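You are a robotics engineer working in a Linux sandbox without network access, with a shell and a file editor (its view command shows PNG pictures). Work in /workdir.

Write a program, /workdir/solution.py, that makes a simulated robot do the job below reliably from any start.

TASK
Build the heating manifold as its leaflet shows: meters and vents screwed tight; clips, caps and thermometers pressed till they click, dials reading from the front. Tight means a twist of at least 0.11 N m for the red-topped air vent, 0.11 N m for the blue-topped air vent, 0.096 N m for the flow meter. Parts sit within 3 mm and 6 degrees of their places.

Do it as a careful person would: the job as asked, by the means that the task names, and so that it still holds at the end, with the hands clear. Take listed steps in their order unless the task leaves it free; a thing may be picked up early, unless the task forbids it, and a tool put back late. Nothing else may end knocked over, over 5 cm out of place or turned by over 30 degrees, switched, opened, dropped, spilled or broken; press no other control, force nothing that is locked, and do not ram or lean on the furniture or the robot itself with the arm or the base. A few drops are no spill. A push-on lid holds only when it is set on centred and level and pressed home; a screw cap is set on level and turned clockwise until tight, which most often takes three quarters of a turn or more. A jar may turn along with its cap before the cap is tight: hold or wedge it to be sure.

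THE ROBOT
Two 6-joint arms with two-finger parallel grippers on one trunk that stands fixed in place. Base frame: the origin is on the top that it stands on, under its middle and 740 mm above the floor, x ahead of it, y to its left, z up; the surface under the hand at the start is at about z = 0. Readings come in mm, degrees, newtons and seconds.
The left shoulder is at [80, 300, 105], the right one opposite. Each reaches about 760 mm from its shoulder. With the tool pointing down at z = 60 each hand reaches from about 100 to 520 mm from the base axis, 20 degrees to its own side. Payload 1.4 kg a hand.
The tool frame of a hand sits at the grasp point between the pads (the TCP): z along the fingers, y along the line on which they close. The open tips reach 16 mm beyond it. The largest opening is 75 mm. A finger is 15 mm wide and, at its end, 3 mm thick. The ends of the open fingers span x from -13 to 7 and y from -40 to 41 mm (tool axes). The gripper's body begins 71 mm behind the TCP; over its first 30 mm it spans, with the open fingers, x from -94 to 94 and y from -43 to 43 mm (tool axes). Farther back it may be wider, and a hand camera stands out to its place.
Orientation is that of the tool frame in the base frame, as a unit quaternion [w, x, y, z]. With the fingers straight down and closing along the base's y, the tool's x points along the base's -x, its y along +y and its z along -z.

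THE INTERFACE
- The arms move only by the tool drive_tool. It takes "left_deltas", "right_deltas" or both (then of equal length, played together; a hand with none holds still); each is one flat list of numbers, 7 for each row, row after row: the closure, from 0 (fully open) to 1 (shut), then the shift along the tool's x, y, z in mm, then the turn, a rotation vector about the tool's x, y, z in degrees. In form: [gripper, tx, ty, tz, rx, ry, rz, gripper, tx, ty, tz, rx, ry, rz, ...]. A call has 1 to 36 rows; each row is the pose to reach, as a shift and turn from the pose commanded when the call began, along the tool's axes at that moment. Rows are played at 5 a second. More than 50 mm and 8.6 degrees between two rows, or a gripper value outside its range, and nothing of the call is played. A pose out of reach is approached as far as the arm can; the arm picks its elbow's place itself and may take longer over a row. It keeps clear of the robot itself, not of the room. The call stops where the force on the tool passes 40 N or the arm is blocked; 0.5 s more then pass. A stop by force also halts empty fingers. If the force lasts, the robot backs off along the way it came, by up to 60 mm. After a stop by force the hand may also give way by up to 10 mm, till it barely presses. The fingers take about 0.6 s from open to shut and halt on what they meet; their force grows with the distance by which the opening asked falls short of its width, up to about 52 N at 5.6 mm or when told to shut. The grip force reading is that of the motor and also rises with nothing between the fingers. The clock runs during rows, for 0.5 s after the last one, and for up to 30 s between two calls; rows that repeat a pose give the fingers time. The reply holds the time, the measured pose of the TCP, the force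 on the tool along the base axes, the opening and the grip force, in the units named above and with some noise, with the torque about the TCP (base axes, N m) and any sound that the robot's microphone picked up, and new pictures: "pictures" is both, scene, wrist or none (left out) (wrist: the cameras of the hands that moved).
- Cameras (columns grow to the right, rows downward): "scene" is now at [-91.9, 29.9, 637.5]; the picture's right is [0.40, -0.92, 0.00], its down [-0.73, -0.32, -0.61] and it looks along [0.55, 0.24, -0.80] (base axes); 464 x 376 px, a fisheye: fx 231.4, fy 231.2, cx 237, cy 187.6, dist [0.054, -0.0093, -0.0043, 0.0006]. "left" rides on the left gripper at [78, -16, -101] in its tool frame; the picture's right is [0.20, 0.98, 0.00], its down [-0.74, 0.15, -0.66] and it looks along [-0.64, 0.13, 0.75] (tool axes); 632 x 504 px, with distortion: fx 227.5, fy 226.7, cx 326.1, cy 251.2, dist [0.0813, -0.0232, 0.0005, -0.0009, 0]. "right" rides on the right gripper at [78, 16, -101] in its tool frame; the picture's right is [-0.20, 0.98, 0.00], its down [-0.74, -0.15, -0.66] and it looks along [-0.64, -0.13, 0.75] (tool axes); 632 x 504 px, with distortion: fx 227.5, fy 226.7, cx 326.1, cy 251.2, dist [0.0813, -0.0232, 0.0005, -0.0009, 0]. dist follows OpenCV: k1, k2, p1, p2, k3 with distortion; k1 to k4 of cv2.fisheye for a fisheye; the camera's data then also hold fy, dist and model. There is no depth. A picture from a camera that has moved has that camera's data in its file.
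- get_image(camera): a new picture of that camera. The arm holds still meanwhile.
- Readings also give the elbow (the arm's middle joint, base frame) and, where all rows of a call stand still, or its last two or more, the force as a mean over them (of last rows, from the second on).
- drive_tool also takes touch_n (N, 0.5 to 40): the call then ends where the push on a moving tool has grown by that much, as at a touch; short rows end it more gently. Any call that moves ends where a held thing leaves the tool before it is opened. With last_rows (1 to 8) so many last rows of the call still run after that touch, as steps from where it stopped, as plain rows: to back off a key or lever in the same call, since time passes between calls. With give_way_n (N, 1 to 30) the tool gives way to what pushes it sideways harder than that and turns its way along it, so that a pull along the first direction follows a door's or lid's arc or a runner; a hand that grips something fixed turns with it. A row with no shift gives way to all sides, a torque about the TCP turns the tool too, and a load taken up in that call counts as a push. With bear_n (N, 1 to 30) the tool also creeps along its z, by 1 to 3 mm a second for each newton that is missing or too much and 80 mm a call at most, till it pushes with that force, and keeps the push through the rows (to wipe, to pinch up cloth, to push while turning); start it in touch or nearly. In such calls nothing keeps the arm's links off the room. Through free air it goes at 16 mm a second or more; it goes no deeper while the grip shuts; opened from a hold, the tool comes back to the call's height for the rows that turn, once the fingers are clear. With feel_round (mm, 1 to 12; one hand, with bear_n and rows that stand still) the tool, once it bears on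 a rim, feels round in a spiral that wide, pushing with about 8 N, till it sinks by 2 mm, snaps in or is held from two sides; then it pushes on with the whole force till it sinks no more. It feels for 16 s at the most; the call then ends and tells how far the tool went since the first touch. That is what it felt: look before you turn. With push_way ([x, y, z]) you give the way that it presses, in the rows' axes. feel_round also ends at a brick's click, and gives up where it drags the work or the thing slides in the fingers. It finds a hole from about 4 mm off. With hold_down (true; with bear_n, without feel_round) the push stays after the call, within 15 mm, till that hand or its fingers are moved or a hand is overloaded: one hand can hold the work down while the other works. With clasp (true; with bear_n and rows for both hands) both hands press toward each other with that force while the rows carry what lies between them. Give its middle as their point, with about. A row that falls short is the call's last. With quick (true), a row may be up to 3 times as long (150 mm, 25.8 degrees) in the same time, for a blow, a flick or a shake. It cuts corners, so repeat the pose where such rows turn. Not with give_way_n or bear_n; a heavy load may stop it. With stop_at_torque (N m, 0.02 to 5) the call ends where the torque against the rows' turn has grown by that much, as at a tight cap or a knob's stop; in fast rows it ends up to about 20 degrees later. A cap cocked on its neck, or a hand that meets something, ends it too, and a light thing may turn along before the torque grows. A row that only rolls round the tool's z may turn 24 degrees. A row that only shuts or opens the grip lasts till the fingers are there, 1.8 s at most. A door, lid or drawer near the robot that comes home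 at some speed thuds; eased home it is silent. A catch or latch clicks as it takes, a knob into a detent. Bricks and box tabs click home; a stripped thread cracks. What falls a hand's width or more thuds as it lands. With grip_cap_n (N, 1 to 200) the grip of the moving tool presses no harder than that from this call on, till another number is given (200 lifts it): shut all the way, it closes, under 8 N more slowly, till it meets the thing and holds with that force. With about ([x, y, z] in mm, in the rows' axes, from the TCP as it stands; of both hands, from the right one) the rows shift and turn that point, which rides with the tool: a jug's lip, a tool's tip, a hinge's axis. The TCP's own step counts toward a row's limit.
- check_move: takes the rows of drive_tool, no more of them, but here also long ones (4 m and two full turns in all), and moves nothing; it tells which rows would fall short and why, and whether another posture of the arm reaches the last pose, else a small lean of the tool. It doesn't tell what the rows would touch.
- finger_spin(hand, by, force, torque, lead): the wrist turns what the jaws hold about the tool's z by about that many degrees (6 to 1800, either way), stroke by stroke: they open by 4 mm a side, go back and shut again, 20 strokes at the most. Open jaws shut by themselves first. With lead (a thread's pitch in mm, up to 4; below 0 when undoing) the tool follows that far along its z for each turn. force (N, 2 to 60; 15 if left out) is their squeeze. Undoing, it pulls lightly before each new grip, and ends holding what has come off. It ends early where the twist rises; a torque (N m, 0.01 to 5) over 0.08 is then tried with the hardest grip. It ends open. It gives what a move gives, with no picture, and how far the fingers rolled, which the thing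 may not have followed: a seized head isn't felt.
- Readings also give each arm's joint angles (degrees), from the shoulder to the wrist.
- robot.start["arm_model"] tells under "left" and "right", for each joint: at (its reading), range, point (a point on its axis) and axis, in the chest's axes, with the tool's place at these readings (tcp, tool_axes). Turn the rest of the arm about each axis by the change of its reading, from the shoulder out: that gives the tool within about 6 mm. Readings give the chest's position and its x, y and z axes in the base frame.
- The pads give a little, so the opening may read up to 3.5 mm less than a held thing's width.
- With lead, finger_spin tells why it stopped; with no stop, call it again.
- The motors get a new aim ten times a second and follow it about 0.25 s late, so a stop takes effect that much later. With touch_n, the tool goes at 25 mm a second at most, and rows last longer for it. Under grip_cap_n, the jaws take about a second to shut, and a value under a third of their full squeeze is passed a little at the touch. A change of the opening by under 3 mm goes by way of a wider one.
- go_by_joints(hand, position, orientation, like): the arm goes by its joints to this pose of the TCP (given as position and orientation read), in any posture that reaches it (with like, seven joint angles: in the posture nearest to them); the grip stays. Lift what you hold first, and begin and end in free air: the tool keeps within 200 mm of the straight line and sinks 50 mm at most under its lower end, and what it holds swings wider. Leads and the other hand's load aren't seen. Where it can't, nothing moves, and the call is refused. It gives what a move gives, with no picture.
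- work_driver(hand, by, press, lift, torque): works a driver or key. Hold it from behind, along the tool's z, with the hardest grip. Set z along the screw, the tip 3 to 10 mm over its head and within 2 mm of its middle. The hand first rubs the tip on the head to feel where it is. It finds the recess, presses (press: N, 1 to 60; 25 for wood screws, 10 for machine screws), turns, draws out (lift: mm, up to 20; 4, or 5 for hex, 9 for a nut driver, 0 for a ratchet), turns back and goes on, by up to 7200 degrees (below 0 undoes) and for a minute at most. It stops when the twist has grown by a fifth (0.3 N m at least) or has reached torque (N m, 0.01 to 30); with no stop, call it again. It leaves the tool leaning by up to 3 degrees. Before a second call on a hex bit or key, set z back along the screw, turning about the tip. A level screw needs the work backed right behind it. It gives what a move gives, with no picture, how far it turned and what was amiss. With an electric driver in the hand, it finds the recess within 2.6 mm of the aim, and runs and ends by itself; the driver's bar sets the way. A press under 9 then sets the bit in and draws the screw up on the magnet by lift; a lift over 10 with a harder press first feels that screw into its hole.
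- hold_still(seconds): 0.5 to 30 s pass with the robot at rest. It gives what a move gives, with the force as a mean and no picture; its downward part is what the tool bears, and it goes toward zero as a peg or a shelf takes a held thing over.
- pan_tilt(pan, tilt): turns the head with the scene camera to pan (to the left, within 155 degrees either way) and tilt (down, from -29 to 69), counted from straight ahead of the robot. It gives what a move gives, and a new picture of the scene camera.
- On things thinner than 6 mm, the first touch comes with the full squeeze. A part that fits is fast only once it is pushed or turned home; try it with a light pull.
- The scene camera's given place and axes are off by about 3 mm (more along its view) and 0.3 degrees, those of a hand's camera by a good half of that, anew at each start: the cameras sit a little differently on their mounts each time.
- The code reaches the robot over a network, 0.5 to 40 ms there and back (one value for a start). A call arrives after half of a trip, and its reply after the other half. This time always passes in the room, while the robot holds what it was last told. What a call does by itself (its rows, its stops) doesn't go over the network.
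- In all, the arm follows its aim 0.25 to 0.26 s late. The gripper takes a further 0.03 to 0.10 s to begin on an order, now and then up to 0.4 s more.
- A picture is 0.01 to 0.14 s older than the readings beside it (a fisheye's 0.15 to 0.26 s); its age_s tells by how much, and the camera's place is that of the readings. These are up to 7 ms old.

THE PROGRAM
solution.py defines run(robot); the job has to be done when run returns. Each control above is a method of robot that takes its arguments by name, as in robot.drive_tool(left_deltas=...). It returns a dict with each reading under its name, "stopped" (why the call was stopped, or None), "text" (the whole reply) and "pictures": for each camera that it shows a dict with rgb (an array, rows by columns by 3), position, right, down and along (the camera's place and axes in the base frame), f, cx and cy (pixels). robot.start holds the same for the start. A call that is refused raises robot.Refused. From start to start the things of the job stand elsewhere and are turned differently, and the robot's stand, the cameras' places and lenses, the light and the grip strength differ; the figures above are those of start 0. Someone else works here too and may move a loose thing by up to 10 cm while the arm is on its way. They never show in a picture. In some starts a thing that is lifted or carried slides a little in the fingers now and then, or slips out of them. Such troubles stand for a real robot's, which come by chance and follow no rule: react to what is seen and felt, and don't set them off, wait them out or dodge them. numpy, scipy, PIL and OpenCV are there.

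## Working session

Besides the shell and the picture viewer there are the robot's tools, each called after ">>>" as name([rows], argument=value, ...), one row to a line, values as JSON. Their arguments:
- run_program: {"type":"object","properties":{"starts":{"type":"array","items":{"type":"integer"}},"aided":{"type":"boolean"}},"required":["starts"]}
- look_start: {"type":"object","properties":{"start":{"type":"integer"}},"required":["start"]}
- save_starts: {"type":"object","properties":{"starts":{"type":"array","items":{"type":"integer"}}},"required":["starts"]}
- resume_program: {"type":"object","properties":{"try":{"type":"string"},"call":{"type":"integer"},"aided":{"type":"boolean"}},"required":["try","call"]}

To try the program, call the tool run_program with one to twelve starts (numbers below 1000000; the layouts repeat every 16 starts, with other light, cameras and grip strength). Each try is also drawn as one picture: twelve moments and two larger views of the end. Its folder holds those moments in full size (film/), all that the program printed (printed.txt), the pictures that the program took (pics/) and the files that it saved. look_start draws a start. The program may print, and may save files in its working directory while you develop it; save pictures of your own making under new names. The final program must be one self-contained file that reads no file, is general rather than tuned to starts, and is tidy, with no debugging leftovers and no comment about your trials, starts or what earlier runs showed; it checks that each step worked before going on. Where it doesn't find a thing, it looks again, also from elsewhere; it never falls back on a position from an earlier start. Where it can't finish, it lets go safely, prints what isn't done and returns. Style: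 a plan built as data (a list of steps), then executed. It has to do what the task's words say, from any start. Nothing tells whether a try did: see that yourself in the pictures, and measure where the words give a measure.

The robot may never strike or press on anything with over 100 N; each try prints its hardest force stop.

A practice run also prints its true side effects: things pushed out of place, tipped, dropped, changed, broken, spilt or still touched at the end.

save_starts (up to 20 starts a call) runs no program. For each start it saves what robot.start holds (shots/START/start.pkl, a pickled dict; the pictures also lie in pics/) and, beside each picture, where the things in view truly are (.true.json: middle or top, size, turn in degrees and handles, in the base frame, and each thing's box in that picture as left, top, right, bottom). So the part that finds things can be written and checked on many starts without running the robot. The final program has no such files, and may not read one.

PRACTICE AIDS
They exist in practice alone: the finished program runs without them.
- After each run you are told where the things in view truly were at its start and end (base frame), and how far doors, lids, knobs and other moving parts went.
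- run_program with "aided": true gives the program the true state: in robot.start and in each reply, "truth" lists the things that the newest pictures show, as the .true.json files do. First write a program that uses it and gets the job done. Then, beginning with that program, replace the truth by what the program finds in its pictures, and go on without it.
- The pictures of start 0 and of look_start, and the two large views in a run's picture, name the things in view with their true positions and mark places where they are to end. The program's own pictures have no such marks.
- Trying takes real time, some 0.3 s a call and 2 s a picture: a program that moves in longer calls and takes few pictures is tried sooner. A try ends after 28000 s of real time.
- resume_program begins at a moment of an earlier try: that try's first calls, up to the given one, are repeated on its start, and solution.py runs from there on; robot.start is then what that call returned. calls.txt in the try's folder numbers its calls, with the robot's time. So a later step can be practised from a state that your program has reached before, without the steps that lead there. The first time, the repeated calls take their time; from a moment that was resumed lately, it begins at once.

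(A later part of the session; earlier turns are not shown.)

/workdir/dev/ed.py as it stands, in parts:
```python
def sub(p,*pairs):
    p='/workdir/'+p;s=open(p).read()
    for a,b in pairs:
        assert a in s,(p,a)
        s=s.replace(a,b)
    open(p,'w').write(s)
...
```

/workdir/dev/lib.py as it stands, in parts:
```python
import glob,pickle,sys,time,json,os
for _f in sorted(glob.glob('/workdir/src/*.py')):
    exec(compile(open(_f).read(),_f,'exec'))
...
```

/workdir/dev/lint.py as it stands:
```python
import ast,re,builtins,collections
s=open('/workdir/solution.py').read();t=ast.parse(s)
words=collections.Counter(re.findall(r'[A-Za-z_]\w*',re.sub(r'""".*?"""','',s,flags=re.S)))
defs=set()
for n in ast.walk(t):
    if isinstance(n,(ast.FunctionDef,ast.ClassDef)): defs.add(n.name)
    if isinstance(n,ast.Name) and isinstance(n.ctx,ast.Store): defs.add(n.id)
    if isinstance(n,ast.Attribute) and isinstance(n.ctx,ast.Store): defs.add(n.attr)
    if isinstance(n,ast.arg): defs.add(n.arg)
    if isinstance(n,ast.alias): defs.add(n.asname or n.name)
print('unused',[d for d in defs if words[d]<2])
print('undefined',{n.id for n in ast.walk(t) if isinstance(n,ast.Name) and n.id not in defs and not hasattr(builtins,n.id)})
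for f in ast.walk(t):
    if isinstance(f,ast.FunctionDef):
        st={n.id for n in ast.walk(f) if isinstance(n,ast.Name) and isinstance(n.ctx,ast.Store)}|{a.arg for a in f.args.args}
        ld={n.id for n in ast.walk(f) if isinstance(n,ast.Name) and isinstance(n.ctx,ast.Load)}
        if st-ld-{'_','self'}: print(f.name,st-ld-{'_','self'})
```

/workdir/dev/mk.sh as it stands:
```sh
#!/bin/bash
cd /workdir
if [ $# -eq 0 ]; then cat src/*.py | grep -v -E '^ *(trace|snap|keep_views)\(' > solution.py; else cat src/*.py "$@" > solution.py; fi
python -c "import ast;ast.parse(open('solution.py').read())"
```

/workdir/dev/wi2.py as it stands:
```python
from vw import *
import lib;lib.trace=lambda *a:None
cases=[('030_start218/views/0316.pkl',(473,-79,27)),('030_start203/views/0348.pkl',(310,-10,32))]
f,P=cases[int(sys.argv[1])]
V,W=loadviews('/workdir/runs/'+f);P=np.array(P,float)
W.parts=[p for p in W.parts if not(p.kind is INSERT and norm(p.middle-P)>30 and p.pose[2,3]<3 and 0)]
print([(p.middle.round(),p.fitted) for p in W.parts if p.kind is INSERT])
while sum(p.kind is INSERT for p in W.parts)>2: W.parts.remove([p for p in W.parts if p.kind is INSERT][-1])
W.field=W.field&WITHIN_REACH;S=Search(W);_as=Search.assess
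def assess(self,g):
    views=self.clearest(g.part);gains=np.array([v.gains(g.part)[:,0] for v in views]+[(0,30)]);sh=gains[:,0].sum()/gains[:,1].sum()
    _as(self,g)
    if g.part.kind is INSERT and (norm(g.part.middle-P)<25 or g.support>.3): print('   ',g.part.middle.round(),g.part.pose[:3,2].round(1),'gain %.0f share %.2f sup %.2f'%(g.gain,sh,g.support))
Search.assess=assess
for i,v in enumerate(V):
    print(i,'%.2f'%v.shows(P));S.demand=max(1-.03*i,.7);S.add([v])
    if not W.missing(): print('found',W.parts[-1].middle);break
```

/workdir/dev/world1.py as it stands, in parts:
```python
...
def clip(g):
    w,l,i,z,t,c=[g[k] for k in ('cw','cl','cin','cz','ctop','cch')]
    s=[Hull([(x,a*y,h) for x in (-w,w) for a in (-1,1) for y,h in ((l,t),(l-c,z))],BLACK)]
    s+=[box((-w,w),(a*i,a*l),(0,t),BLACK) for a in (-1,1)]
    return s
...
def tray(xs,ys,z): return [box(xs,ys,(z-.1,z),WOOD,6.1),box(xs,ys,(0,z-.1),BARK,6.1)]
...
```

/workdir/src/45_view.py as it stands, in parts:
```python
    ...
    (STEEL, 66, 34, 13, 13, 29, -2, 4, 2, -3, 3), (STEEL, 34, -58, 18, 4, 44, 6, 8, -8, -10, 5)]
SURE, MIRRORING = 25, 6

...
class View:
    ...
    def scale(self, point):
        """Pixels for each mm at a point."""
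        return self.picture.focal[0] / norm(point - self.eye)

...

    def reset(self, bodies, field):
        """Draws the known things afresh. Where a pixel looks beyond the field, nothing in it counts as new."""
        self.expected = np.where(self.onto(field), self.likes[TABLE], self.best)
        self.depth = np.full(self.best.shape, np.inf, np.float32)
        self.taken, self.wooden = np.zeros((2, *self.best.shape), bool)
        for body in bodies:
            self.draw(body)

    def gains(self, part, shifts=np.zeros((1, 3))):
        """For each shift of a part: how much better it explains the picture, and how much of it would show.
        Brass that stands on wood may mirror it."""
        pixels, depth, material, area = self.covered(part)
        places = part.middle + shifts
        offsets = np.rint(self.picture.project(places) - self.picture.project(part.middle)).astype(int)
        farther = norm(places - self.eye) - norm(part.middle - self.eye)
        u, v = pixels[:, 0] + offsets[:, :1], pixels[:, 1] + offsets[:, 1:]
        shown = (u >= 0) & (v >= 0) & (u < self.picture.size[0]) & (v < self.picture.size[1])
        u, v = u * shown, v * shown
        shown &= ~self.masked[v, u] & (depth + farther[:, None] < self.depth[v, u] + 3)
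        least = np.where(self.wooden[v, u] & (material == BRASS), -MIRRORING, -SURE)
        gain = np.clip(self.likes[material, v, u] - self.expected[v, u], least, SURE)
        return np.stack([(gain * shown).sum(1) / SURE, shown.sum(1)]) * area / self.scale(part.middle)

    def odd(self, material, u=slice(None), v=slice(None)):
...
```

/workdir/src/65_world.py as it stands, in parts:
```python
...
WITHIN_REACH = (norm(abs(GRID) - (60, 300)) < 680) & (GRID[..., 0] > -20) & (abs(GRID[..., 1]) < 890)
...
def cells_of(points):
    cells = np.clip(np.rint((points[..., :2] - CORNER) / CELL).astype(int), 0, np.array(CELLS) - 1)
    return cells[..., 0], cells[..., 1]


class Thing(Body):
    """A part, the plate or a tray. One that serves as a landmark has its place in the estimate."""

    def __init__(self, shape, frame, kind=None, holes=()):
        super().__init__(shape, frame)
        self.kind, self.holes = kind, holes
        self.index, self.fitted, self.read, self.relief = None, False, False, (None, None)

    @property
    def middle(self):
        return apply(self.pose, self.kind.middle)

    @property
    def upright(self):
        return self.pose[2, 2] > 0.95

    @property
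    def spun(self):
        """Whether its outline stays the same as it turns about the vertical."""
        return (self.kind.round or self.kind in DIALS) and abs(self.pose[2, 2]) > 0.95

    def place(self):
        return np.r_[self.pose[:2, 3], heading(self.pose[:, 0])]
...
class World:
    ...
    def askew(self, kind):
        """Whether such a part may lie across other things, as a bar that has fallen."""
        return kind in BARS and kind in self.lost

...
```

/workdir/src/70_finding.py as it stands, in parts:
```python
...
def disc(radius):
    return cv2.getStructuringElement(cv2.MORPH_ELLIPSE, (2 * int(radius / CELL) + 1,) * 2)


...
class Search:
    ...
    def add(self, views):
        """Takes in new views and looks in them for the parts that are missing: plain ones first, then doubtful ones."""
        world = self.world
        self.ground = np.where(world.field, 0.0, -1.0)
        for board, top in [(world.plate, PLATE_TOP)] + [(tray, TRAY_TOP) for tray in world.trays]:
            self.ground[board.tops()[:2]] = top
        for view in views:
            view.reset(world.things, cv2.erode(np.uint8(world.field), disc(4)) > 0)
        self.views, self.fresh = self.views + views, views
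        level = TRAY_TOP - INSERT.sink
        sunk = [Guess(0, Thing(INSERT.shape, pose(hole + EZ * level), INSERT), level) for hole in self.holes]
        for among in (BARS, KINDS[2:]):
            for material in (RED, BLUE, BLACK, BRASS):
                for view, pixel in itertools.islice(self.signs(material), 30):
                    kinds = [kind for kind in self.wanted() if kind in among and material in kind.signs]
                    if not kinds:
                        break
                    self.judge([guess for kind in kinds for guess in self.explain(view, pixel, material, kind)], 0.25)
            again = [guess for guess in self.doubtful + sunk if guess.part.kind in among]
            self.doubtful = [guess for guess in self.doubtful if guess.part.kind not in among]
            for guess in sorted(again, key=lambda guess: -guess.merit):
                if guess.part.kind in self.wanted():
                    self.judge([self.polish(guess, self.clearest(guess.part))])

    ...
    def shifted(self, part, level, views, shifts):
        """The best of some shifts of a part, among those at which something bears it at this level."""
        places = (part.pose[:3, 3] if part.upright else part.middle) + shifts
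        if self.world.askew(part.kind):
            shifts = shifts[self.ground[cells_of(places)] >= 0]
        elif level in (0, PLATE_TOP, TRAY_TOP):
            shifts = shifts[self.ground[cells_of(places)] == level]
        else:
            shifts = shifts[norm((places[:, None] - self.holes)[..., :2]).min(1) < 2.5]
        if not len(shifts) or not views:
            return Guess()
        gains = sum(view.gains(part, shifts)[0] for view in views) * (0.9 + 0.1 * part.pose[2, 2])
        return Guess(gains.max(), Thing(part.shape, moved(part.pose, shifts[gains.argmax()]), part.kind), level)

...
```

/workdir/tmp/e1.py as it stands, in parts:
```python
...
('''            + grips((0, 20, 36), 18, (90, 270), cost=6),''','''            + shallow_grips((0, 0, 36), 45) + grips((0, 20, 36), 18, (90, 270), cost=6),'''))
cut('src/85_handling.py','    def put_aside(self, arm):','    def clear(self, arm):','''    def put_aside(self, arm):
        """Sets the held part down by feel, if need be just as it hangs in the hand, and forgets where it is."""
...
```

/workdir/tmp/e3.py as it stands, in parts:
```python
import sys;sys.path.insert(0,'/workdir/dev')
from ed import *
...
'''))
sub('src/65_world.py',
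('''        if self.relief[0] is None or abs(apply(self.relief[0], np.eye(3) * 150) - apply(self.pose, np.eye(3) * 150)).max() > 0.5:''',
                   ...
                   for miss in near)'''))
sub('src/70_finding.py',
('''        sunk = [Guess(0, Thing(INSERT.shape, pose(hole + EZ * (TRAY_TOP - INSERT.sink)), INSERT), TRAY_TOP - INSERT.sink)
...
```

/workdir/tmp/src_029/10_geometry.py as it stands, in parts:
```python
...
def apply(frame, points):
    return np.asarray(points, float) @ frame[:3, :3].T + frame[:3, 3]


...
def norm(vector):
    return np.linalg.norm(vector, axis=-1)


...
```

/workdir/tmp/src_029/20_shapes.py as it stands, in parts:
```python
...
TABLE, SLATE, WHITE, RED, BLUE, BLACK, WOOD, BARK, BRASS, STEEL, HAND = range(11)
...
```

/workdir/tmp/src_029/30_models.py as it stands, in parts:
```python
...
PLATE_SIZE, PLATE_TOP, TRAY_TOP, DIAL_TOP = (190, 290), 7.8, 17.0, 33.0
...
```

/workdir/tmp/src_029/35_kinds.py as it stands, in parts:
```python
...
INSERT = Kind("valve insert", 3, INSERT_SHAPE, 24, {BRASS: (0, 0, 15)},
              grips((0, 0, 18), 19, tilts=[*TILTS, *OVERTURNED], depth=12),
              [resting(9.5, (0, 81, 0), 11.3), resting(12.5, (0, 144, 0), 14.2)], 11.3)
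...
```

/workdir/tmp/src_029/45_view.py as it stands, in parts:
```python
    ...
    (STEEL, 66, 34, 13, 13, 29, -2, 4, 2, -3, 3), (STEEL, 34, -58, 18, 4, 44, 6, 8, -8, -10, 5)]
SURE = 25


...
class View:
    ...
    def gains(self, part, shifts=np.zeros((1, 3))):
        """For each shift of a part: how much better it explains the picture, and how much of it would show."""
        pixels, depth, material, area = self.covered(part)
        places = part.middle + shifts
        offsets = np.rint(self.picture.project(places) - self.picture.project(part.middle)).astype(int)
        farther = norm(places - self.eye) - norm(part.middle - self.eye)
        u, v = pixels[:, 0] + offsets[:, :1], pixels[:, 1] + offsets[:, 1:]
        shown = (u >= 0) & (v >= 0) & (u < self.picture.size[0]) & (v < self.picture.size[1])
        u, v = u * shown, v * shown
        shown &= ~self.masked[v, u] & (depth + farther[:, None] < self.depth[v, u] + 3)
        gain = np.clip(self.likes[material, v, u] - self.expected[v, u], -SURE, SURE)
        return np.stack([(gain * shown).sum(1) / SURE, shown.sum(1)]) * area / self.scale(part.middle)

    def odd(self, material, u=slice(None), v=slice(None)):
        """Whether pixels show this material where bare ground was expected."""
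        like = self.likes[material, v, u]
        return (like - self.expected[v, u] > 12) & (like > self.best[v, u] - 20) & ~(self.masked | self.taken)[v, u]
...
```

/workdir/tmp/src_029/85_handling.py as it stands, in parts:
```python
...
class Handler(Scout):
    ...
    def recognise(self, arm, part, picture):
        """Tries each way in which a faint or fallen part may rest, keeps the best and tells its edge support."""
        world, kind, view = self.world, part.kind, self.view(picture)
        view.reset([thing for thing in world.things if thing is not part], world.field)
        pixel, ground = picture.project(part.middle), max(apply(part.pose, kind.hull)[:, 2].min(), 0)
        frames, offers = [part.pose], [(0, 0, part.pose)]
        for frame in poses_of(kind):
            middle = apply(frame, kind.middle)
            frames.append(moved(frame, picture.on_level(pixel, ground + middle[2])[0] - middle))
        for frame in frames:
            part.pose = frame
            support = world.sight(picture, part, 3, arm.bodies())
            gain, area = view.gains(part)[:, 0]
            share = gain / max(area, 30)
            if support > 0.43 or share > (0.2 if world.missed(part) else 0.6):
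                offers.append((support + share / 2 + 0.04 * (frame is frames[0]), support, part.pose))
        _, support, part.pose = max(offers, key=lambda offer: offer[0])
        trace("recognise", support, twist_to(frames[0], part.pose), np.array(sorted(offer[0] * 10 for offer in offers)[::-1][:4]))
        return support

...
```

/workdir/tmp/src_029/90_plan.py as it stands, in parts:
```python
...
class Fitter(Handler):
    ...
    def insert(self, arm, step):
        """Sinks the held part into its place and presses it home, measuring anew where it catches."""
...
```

```bash
cd /workdir && export OMP_NUM_THREADS=1 OPENBLAS_NUM_THREADS=1 && sed -i 's/SURE, MIRRORING = 25, 6/SURE, MIRRORING = 25, 1/' src/45_view.py
(python dev/wi2.py 0 > tmp/r1.txt 2>&1 & python dev/wi2.py 1 > tmp/r2.txt 2>&1; wait); uniq tmp/r1.txt | tr '\n' '|' | cut -c1-1500; echo; uniq tmp/r2.txt | tr '\n' '|' | cut -c1-1500; cat dev/d5.py; wc -l tmp/vl.txt
```

```text
[(array([284., 230.,  79.]), True), (array([176.,  18.,  13.]), False)]|0 0.00|1 0.28|2 0.90|3 0.86|    [473. -78.  27.] [0.9 0.4 0.2] gain 410 share 0.27 sup 0.41|    [466. -85.  31.] [0. 0. 1.] gain 277 share 0.18 sup 0.00|    [473. -78.  27.] [0.9 0.3 0.2] gain 408 share 0.26 sup 0.41|4 0.00|    [473. -79.  27.] [0.9 0.4 0.2] gain 417 share 0.27 sup 0.42|5 0.47|    [473. -79.  27.] [0.9 0.4 0.2] gain 412 share 0.27 sup 0.42|6 0.00|    [473. -78.  27.] [0.9 0.4 0.2] gain 411 share 0.26 sup 0.40|7 0.00|    [473. -78.  27.] [0.9 0.4 0.2] gain 414 share 0.26 sup 0.40|8 0.00|    [473. -78.  27.] [0.9 0.4 0.2] gain 408 share 0.26 sup 0.41|9 0.00|    [473. -78.  27.] [0.9 0.4 0.2] gain 415 share 0.27 sup 0.40|10 0.00|    [473. -78.  27.] [0.9 0.4 0.2] gain 408 share 0.26 sup 0.41|11 0.80|    [473. -78.  27.] [0.9 0.4 0.2] gain 643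 share 0.32 sup 0.40|found [472.91 -78.28  26.95]|

[(array([236., 230.,  79.]), True), (array([  51., -163.,   14.]), False), (array([-66., -18.,  14.]), False)]|0 0.85|    [310. -11.  31.] [0. 0. 1.] gain 299 share 0.31 sup 0.38|    [464.  29.  10.] [ 0.3 -0.9  0.2] gain 140 share 0.66 sup 0.31|    [463.  29.  10.] [ 0.3 -1.   0.2] gain 137 share 0.67 sup 0.34|    [310. -11.  31.] [0. 0. 1.] gain 311 share 0.32 sup 0.38|1 0.32|    [310. -11.  31.] [0. 0. 1.] gain 322 share 0.30 sup 0.38|2 0.92|    [309. -10.  31.] [0. 0. 1.] gain 423 share 0.29 sup 0.53|3 0.76|    [309. -10.  31.] [0. 0. 1.] gain 491 share 0.27 sup 0.53|    [309. -10.  31.] [0. 0. 1.] gain 482 share 0.27 sup 0.53|4 0.00|    [309. -10.  31.] [0. 0. 1.] gain 487 share 0.27 sup 0.53|5 0.63|    [309. -10.  31.] [0. 0. 1.] gain 607 share 0.30 sup 0.53|    [310. -10.  27.] [ 0.7 -0.7  0.2] gain 528 share 0.25 sup 0.25|    [307.  -8.  31.] [0. 0. 1.] gain 466 share 0.24 sup 0.32|    [309. -10.  31.] [0. 0. 1.] gain 605 share 0.31 sup 0.54|found [308.96 -10.29  31.2 ]|
from d2 import *
def check(f,n0=None):
    V,W=loadviews(f);s=int(f.split('start')[1].split('/')[0])
    n0=n0 or [i for i,v in enumerate(V) if v.picture.fisheye][-1]+1
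    t=time.time();V,W,S=redo(f,n0,False)
    U=survey_truth(s);m=np.array([t['centre'] for t in U if t['name']=='flow meter'])
    G=W.plate.pose@inv(level_pose(m[0,0]-65,m[:,1].max()+217,0,0));bad=[]
    for p in W.parts:
        if p.kind in DIALS and not p.upright: bad.append((p.kind.name,'LYING'))
        if p.kind in DIALS or p.kind in BARS: continue
        u=min(U,key=lambda t:norm(apply(G,t['centre'])-p.middle));d=norm(apply(G,u['centre'])-p.middle)
        nm=u['name'].replace('-topped air','').replace('bar clip','clip')
        if d>6 or nm!=p.kind.name or bool(u.get('tilt'))==p.upright: bad.append((p.kind.name,p.middle.round(),p.upright,nm,round(d)))
    print(f.split('/')[-3],'%.0fs'%(time.time()-t),bad,flush=True)
if __name__=='__main__':
    for f in sys.argv[1:]: check(f)
22 tmp/vl.txt
```

```bash
cd /workdir && export OMP_NUM_THREADS=1 OPENBLAS_NUM_THREADS=1 && python - <<'E'
import sys;sys.path.insert(0,'/workdir/dev')
from ed import *
sub('src/45_view.py',
('''        least = np.where(self.wooden[v, u] & (material == BRASS), -MIRRORING, -SURE)
        gain = np.clip(self.likes[material, v, u] - self.expected[v, u], least, SURE)
        return np.stack([(gain * shown).sum(1) / SURE, shown.sum(1)]) * area / self.scale(part.middle)
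''','''        gain = np.clip(self.likes[material, v, u] - self.expected[v, u], -SURE, SURE)
        if part.foot > TRAY_TOP - 3:
            mirrors = self.wooden[v, u] & (material == BRASS) & (gain < 0)
            gain, shown = np.where(mirrors, -3, gain), shown * (1 - 0.7 * mirrors)
        return np.stack([(gain * shown).sum(1) / SURE, shown.sum(1)]) * area / self.scale(part.middle)
'''),
('Brass that stands on wood may mirror it.','Brass that rests on wood may mirror it, and then tells little.'),
('SURE, MIRRORING = 25, 1\n','SURE = 25\n'))
sub('src/65_world.py',
('''    @property
    def upright(self):''','''    @property
    def foot(self):
        """The height of its lowest point."""
        return apply(self.pose, self.kind.hull)[:, 2].min()

    @property
    def upright(self):'''))
sub('src/85_handling.py',('max(apply(part.pose, kind.hull)[:, 2].min(), 0)','max(part.foot, 0)'))
E
(python dev/wi2.py 0 > tmp/r1.txt 2>&1 & python dev/wi2.py 1 > tmp/r2.txt 2>&1; wait); uniq tmp/r1.txt | tr '\n' '|' | cut -c1-1500; echo; uniq tmp/r2.txt | tr '\n' '|' | cut -c1-1500; cat dev/d2.py; cat tmp/vl.txt | tr '\n' ' '
```

```text
[(array([284., 230.,  79.]), True), (array([176.,  18.,  13.]), False)]|0 0.00|1 0.28|2 0.90|3 0.86|    [473. -78.  27.] [0.9 0.4 0.2] gain 413 share 0.39 sup 0.41|    [464. -84.  31.] [0. 0. 1.] gain 280 share 0.29 sup 0.27|    [473. -78.  27.] [0.9 0.3 0.2] gain 411 share 0.40 sup 0.41|4 0.00|    [473. -79.  27.] [0.9 0.4 0.2] gain 420 share 0.40 sup 0.42|5 0.47|    [473. -79.  27.] [0.9 0.4 0.2] gain 415 share 0.40 sup 0.42|6 0.00|    [473. -78.  27.] [0.9 0.4 0.2] gain 414 share 0.39 sup 0.40|7 0.00|    [473. -78.  27.] [0.9 0.4 0.2] gain 417 share 0.40 sup 0.40|found [472.91 -78.28  26.95]|

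[(array([236., 230.,  79.]), True), (array([  51., -163.,   14.]), False), (array([-66., -18.,  14.]), False)]|0 0.85|    [310. -11.  31.] [0. 0. 1.] gain 301 share 0.50 sup 0.38|    [464.  29.  10.] [ 0.3 -0.9  0.2] gain 136 share 0.66 sup 0.31|    [463.  29.  10.] [ 0.3 -1.   0.2] gain 136 share 0.66 sup 0.34|    [310. -11.  31.] [0. 0. 1.] gain 313 share 0.52 sup 0.38|1 0.32|    [467.  30.  10.] [ 0.5 -0.8  0.2] gain 206 share 0.63 sup 0.30|    [310. -11.  31.] [0. 0. 1.] gain 324 share 0.48 sup 0.38|2 0.92|    [309. -10.  31.] [0. 0. 1.] gain 427 share 0.46 sup 0.53|found [309.18 -10.25  31.2 ]|
from vw import *
import lib
def redo(f,n0=11,verbose=True):
    V,W=loadviews(f);W.misses=[];old=W.parts;W.parts=[];W.bare[:]=False;W.table=W.bare.copy()
    def tr(*a):
        if a[0]=='offer' and a[3]>.2 and verbose and (a[3]<.55 or a[2][1]<.5): print('   offer',a[1].kind.name,a[1].middle.round(),'' if a[1].upright else 'lying','%.2f %.2f'%(a[2][1],a[3]))
    lib.trace=tr
    S=Search(W)
    for i,views in enumerate([V[:n0]]+[[v] for v in V[n0:]]):
        map_clutter(W,views);S.demand=max(1-.03*i,.7);S.add(views);print(i,[k.name for k in W.missing()])
        if not W.missing(): break
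    return V,W,S
if __name__=='__main__':
    V,W,S=redo(sys.argv[1])
    for p in W.parts:
        if p.kind in BARS+VENTS+[CLIP]: print(p.kind.name,p.middle.round())
/workdir/runs/026_start128//views/0032.pkl /workdir/runs/026_start129//views/0026.pkl /workdir/runs/026_start131//views/0026.pkl /workdir/runs/026_start133//views/0030.pkl /workdir/runs/026_start134//views/0030.pkl /workdir/runs/026_start137//views/0026.pkl /workdir/runs/026_start138//views/0038.pkl /workdir/runs/026_start139//views/0034.pkl /workdir/runs/026_start141//views/0032.pkl /workdir/runs/026_start143//views/0026.pkl /workdir/runs/027_start144//views/0032.pkl /workdir/runs/027_start145//views/0030.pkl /workdir/runs/027_start146//views/0026.pkl /workdir/runs/027_start148//views/0026.pkl /workdir/runs/027_start149//views/0026.pkl /workdir/runs/027_start151//views/0043.pkl /workdir/runs/027_start152//views/0035.pkl /workdir/runs/027_start153//views/0028.pkl /workdir/runs/027_start155//views/0030.pkl /workdir/runs/027_start156//views/0026.pkl /workdir/runs/027_start158//views/0030.pkl /workdir/runs/027_start160//views/0033.pkl 
```

```bash
cd /workdir && export OMP_NUM_THREADS=1 OPENBLAS_NUM_THREADS=1 && (head -11 tmp/vl.txt | xargs python dev/d5.py > tmp/d5a.txt 2>&1 &) ; (tail -11 tmp/vl.txt | xargs python dev/d5.py > tmp/d5b.txt 2>&1 &); for f in runs/02[4-8]*/trace.txt runs/030*/trace.txt; do awk -v f=$(echo $f | cut -d/ -f2) '$2=="=="{e=$3" "$4" "$5" "$6" "$7;n=0} $2=="spot"&&!n++{s=$3} $2=="TROUBLE"&&/not where|did not close|not get round/{if(s>0.27)print f,$1,e,s,$NF}' $f; done | cut -c1-100
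```

```text
024_start104 59 red bar [348.0 378.1 27.5] 0.30 seen
024_start104 80 red bar [348.1 378.3 27.5] 0.31 seen
025_start108 74 blue bar [333.1 548.2 42.0] 0.34 seen
025_start108 126 red bar [308.0 599.0 54.8] 0.28 seen
025_start108 130 red bar [301.3 618.1 32.0] 0.32 seen
026_start128 57 blue bar [266.5 719.4 37.0] 0.53 bar
026_start128 411 valve insert [540.3 -74.3 10.0] 0.45 seen
026_start128 422 valve insert [535.9 -73.5 14.2] 0.31 seen
026_start128 444 valve insert [180.0 -117.1 10.0] 0.44 seen
026_start129 501 red vent [278.8 -464.1 13.9] 0.47 seen
026_start133 425 valve cap [464.4 -134.9 31.9] 0.93 seen
026_start137 548 blue vent [566.7 -262.7 13.9] 0.37 seen
027_start152 477 valve cap [460.0 -53.0 31.9] 0.90 seen
027_start156 369 valve insert [602.1 -70.8 14.2] 0.53 seen
027_start158 434 valve insert [207.4 -225.2 10.2] 0.32 seen
028_start200 328 valve insert [357.6 -225.6 10.0] 0.53 insert
028_start200 349 valve insert [357.7 -225.4 10.0] 0.56 insert
028_start200 382 valve insert [357.9 -225.8 10.0] 0.56 insert
028_start203 650 valve cap [431.9 1.4 31.9] 0.49 cap
028_start206 521 valve insert [398.2 -85.4 27.0] 0.44 seen
028_start206 536 valve insert [398.2 -84.5 19.9] 0.38 seen
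028_start206 810 red vent [348.6 -236.4 46.4] 0.39 seen
028_start206 879 red thermometer [391.7 354.8 30.4] 0.41 seen
028_start209 237 flow meter [448.0 -224.1 27.6] 0.45 seen
030_start209 159 clip [367.5 -321.5 26.0] right 0.36 seen
030_start209 185 clip [363.3 -306.3 41.9] right 0.45 clip
030_start209 401 valve insert [156.9 -336.5 14.2] 0.59 seen
```

```bash
cd /workdir && sed -i 's/if support > 0.43 or share >/if support > 0.38 or share >/' src/85_handling.py && sleep 480; pgrep -f d5.py | wc -l; grep -h start tmp/d5a.txt tmp/d5b.txt | cut -c1-200; tail -n2 tmp/d5a.txt
```

```text
4
0 ['valve insert']
 60s []
```

```bash
cd /workdir && sleep 120; pgrep -f d5.py | wc -l; cat tmp/d5a.txt tmp/d5b.txt | cut -c1-200 | tr '\n' '|'
```

```text
4
0 ['blue vent']|1 ['blue vent']|2 []| 98s []|0 []| 63s []|0 []| 59s []|0 ['red vent']|1 []| 57s []|0 ['valve insert']|1 []| 58s []|0 ['valve insert']| 60s []|0 ['valve insert', 'blue vent']|1 []| 98s [('valve insert', array([ 332., -115.,   31.]), np.True_, 'valve insert', 12)]|0 ['valve insert']|1 ['valve insert']|2 ['valve insert']|3 []| 94s []|0 ['valve insert']|1 []| 90s []|0 []| 66s []|0 []| 50s []|0 []| 53s []|0 ['red bar', 'blue bar']|1 ['red bar', 'blue bar']|2 ['red bar', 'blue bar']|3 ['red bar', 'blue bar']|4 ['red bar', 'blue bar']|5 ['red bar', 'blue bar']|6 ['red bar']| 133s []|0 ['blue bar', 'blue vent']|1 ['blue vent']|2 ['blue vent']|3 []| 115s []|0 ['valve insert']| 92s []|
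```

```bash
cd /workdir && pkill -f d5.py; export OMP_NUM_THREADS=1 OPENBLAS_NUM_THREADS=1 && python - <<'E'
import sys;sys.path.insert(0,'/workdir/dev')
from ed import *
sub('src/45_view.py',
('''    def reset(self, bodies, field):
        """Draws the known things afresh. Where a pixel looks beyond the field, nothing in it counts as new."""
''','''    def reset(self, bodies, field, fallen=()):
        """Draws the known things afresh. Where a pixel looks beyond the field, nothing in it counts as new.
        Parts of the fallen kinds may rest on top of a tray."""
        self.fallen = fallen
'''),
('if part.foot > TRAY_TOP - 3:','if part.kind in self.fallen and part.foot > TRAY_TOP - 3:'))
sub('src/85_handling.py',('if thing is not part], world.field)','if thing is not part], world.field, world.lost)'))
sub('src/70_finding.py',
('disc(4)) > 0)\n        self.views','disc(4)) > 0, world.lost)\n        self.views'),
('''        if self.world.askew(part.kind):
            shifts = shifts[self.ground[cells_of(places)] >= 0]
        elif level in (0, PLATE_TOP, TRAY_TOP):
            shifts = shifts[self.ground[cells_of(places)] == level]
        else:
            shifts = shifts[norm((places[:, None] - self.holes)[..., :2]).min(1) < 2.5]
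''','''        ground, to_hole = self.ground[cells_of(places)], norm((places[:, None] - self.holes)[..., :2]).min(1)
        if self.world.askew(part.kind):
            shifts = shifts[ground >= 0]
        elif level in (0, PLATE_TOP, TRAY_TOP):
            shifts = shifts[(ground == level) & ((to_hole > 7) | (part.kind is not INSERT or not part.upright))]
        else:
            shifts = shifts[to_hole < 2.5]
'''))
E
(python dev/wi2.py 0 > tmp/r1.txt 2>&1; python dev/d5.py runs/026_start138/views/0038.pkl runs/027_start151/views/0043.pkl >> tmp/r1.txt 2>&1) & (python dev/wi2.py 1 > tmp/r2.txt 2>&1; python dev/d5.py runs/027_start152/views/0035.pkl runs/027_start158/views/0030.pkl runs/027_start156/views/0026.pkl >> tmp/r2.txt 2>&1); wait; grep "found\|s \[" tmp/r1.txt tmp/r2.txt; grep -c Traceback tmp/r?.txt; tail -n 12 tmp/r1.txt
```

```text
tmp/r1.txt:found [472.91 -78.28  26.95]
tmp/r1.txt:026_start138 106s []
tmp/r1.txt:027_start151 141s []
tmp/r2.txt:found [309.18 -10.25  31.2 ]
tmp/r2.txt:027_start152 118s []
tmp/r2.txt:027_start158 60s []
tmp/r2.txt:027_start156 92s []
tmp/r1.txt:0
tmp/r2.txt:0
2 ['valve insert']
3 ['valve insert']
4 ['valve insert']
026_start138 106s []
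0 ['red bar', 'blue bar']
1 ['red bar', 'blue bar']
2 ['red bar', 'blue bar']
3 ['red bar', 'blue bar']
4 ['red bar', 'blue bar']
5 ['red bar', 'blue bar']
6 ['red bar']
027_start151 141s []
```

```bash
cd /workdir && export OMP_NUM_THREADS=1 OPENBLAS_NUM_THREADS=1 && sed -i "s#glob.glob('/workdir/src/\*.py')#glob.glob(os.environ.get('SRC','/workdir/src')+'/*.py')#" dev/lib.py && (SRC=/workdir/tmp/src_029 python dev/d5.py runs/026_start138/views/0038.pkl > tmp/r1.txt 2>&1 & SRC=/workdir/tmp/src_029 python dev/d5.py runs/027_start151/views/0043.pkl > tmp/r2.txt 2>&1; wait); tail -n 3 tmp/r1.txt tmp/r2.txt; awk '$1<=43' runs/027_start151/trace.txt | grep -v "offer [^rb]" | uniq -f1 | cut -c1-100 | tail -32;  awk '$1<=38' runs/026_start138/trace.txt | uniq -f1 | cut -c1-100 | tail -22
```

```text
==> tmp/r1.txt <==
3 ['valve insert']
4 ['valve insert']
026_start138 77s []

==> tmp/r2.txt <==
5 ['red bar', 'blue bar']
6 ['red bar']
027_start151 120s []
28    offer blue bar [340.0 534.0 42.0]  0.28 0.50 
28    offer blue bar [340.0 549.0 54.0]  0.27 0.35 
28 hunt ['red bar', 'blue bar'] left [375.2 564.9 177.1] 2
30    offer red bar [336.0 615.0 42.0]  0.36 0.44 
30    offer red bar [336.0 615.0 42.0]  0.35 0.44 
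30    offer blue bar [339.0 534.0 42.0]  0.37 0.45 
30 hunt ['red bar', 'blue bar'] right [49.5 -616.1 193.1] 3
33    offer blue bar [339.0 534.0 42.0]  0.37 0.45 
33    offer red bar [336.0 615.0 42.0]  0.35 0.44 
33    offer blue bar [335.0 533.0 54.0]  0.27 0.34 
33 hunt ['red bar', 'blue bar'] right [375.5 -90.5 144.2] 3
36    offer blue bar [339.0 534.0 42.0]  0.37 0.45 
36    offer red bar [336.0 615.0 42.0]  0.35 0.44 
36    offer blue bar [335.0 533.0 54.0]  0.27 0.35 
36 hunt ['red bar', 'blue bar'] right [261.3 146.2 168.9] 3
38    offer red bar [336.0 615.0 42.0]  0.36 0.44 
38    offer blue bar [339.0 534.0 42.0]  0.37 0.45 
38    offer blue bar [339.0 536.0 42.0]  0.30 0.31 
38    offer blue bar [339.0 534.0 42.0]  0.37 0.45 
38    offer red bar [336.0 615.0 42.0]  0.35 0.44 
38    offer blue bar [335.0 533.0 54.0]  0.26 0.35 
38 hunt ['red bar', 'blue bar'] left [145.9 593.5 180.6] 4
41    offer red bar [336.0 615.0 42.0]  0.36 0.44 
41    offer blue bar [339.0 534.0 42.0]  0.36 0.45 
41    offer blue bar [339.0 534.0 42.0]  0.37 0.45 
41    offer red bar [336.0 615.0 42.0]  0.35 0.44 
41    offer blue bar [335.0 533.0 54.0]  0.26 0.35 
41 hunt ['red bar', 'blue bar'] left [510.6 475.8 183.5] 3
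43    offer blue bar [339.0 534.0 42.0]  0.37 0.45 ACC
43    offer red bar [336.0 615.0 42.0]  0.35 0.44 ACC
43 #### 0 red bar on the plate, set in t=174
43 == red bar [336.2 614.7 42.0] left 15.00 4.33 True
26    offer blue bar [333.0 523.0 42.0]  0.63 0.53 ACC
26    offer blue bar [281.0 520.0 54.0]  0.35 0.37 
26    offer blue bar [333.0 523.0 42.0]  0.62 0.54 ACC
26    offer blue bar [333.0 523.0 42.0]  0.61 0.53 ACC
26    offer blue bar [333.0 523.0 42.0]  0.62 0.54 ACC
26    offer valve insert [333.0 -112.0 20.0]  0.23 0.58 
28    offer valve insert [333.0 -112.0 20.0]  0.24 0.58 
28 hunt ['valve insert', 'blue vent'] right [278.2 -181.0 174.8] 3
30    offer valve insert [333.0 -112.0 20.0]  0.28 0.58 
30    offer valve insert [333.0 -112.0 20.0]  0.28 0.59 
30    offer valve insert [333.0 -112.0 20.0]  0.28 0.58 
30 hunt ['valve insert'] left [519.3 498.6 179.5] 1
33    offer valve insert [333.0 -112.0 20.0]  0.25 0.58 
33    offer valve insert [333.0 -112.0 20.0]  0.28 0.58 
33 hunt ['valve insert'] left [336.5 70.3 159.5] 1
35    offer valve insert [333.0 -112.0 20.0]  0.28 0.58 
35 hunt ['valve insert'] left [457.1 693.8 181.8] 1
38    offer valve insert [333.0 -112.0 20.0]  0.25 0.58 
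38    offer valve insert [333.0 -112.0 20.0]  0.28 0.58 ACC
38 #### 0 red bar on the plate, set in t=132
38 == red bar [371.1 685.6 37.0] left -15.00 8.40 True
```

```bash
cd /workdir && dev/mk.sh && python dev/lint.py && awk 'length>120' solution.py; grep -n "open(\|pickle\|truth\|trace\|snap(" solution.py; rm -rf tmp/src_031 && cp -r src tmp/src_031 && cp solution.py tmp/solution_031.py && md5sum solution.py
```

```text
unused ['run', '__str__']
undefined {'trouble'}
c8a7a013d202bc61dd1a18c921d1f0fd  solution.py
```

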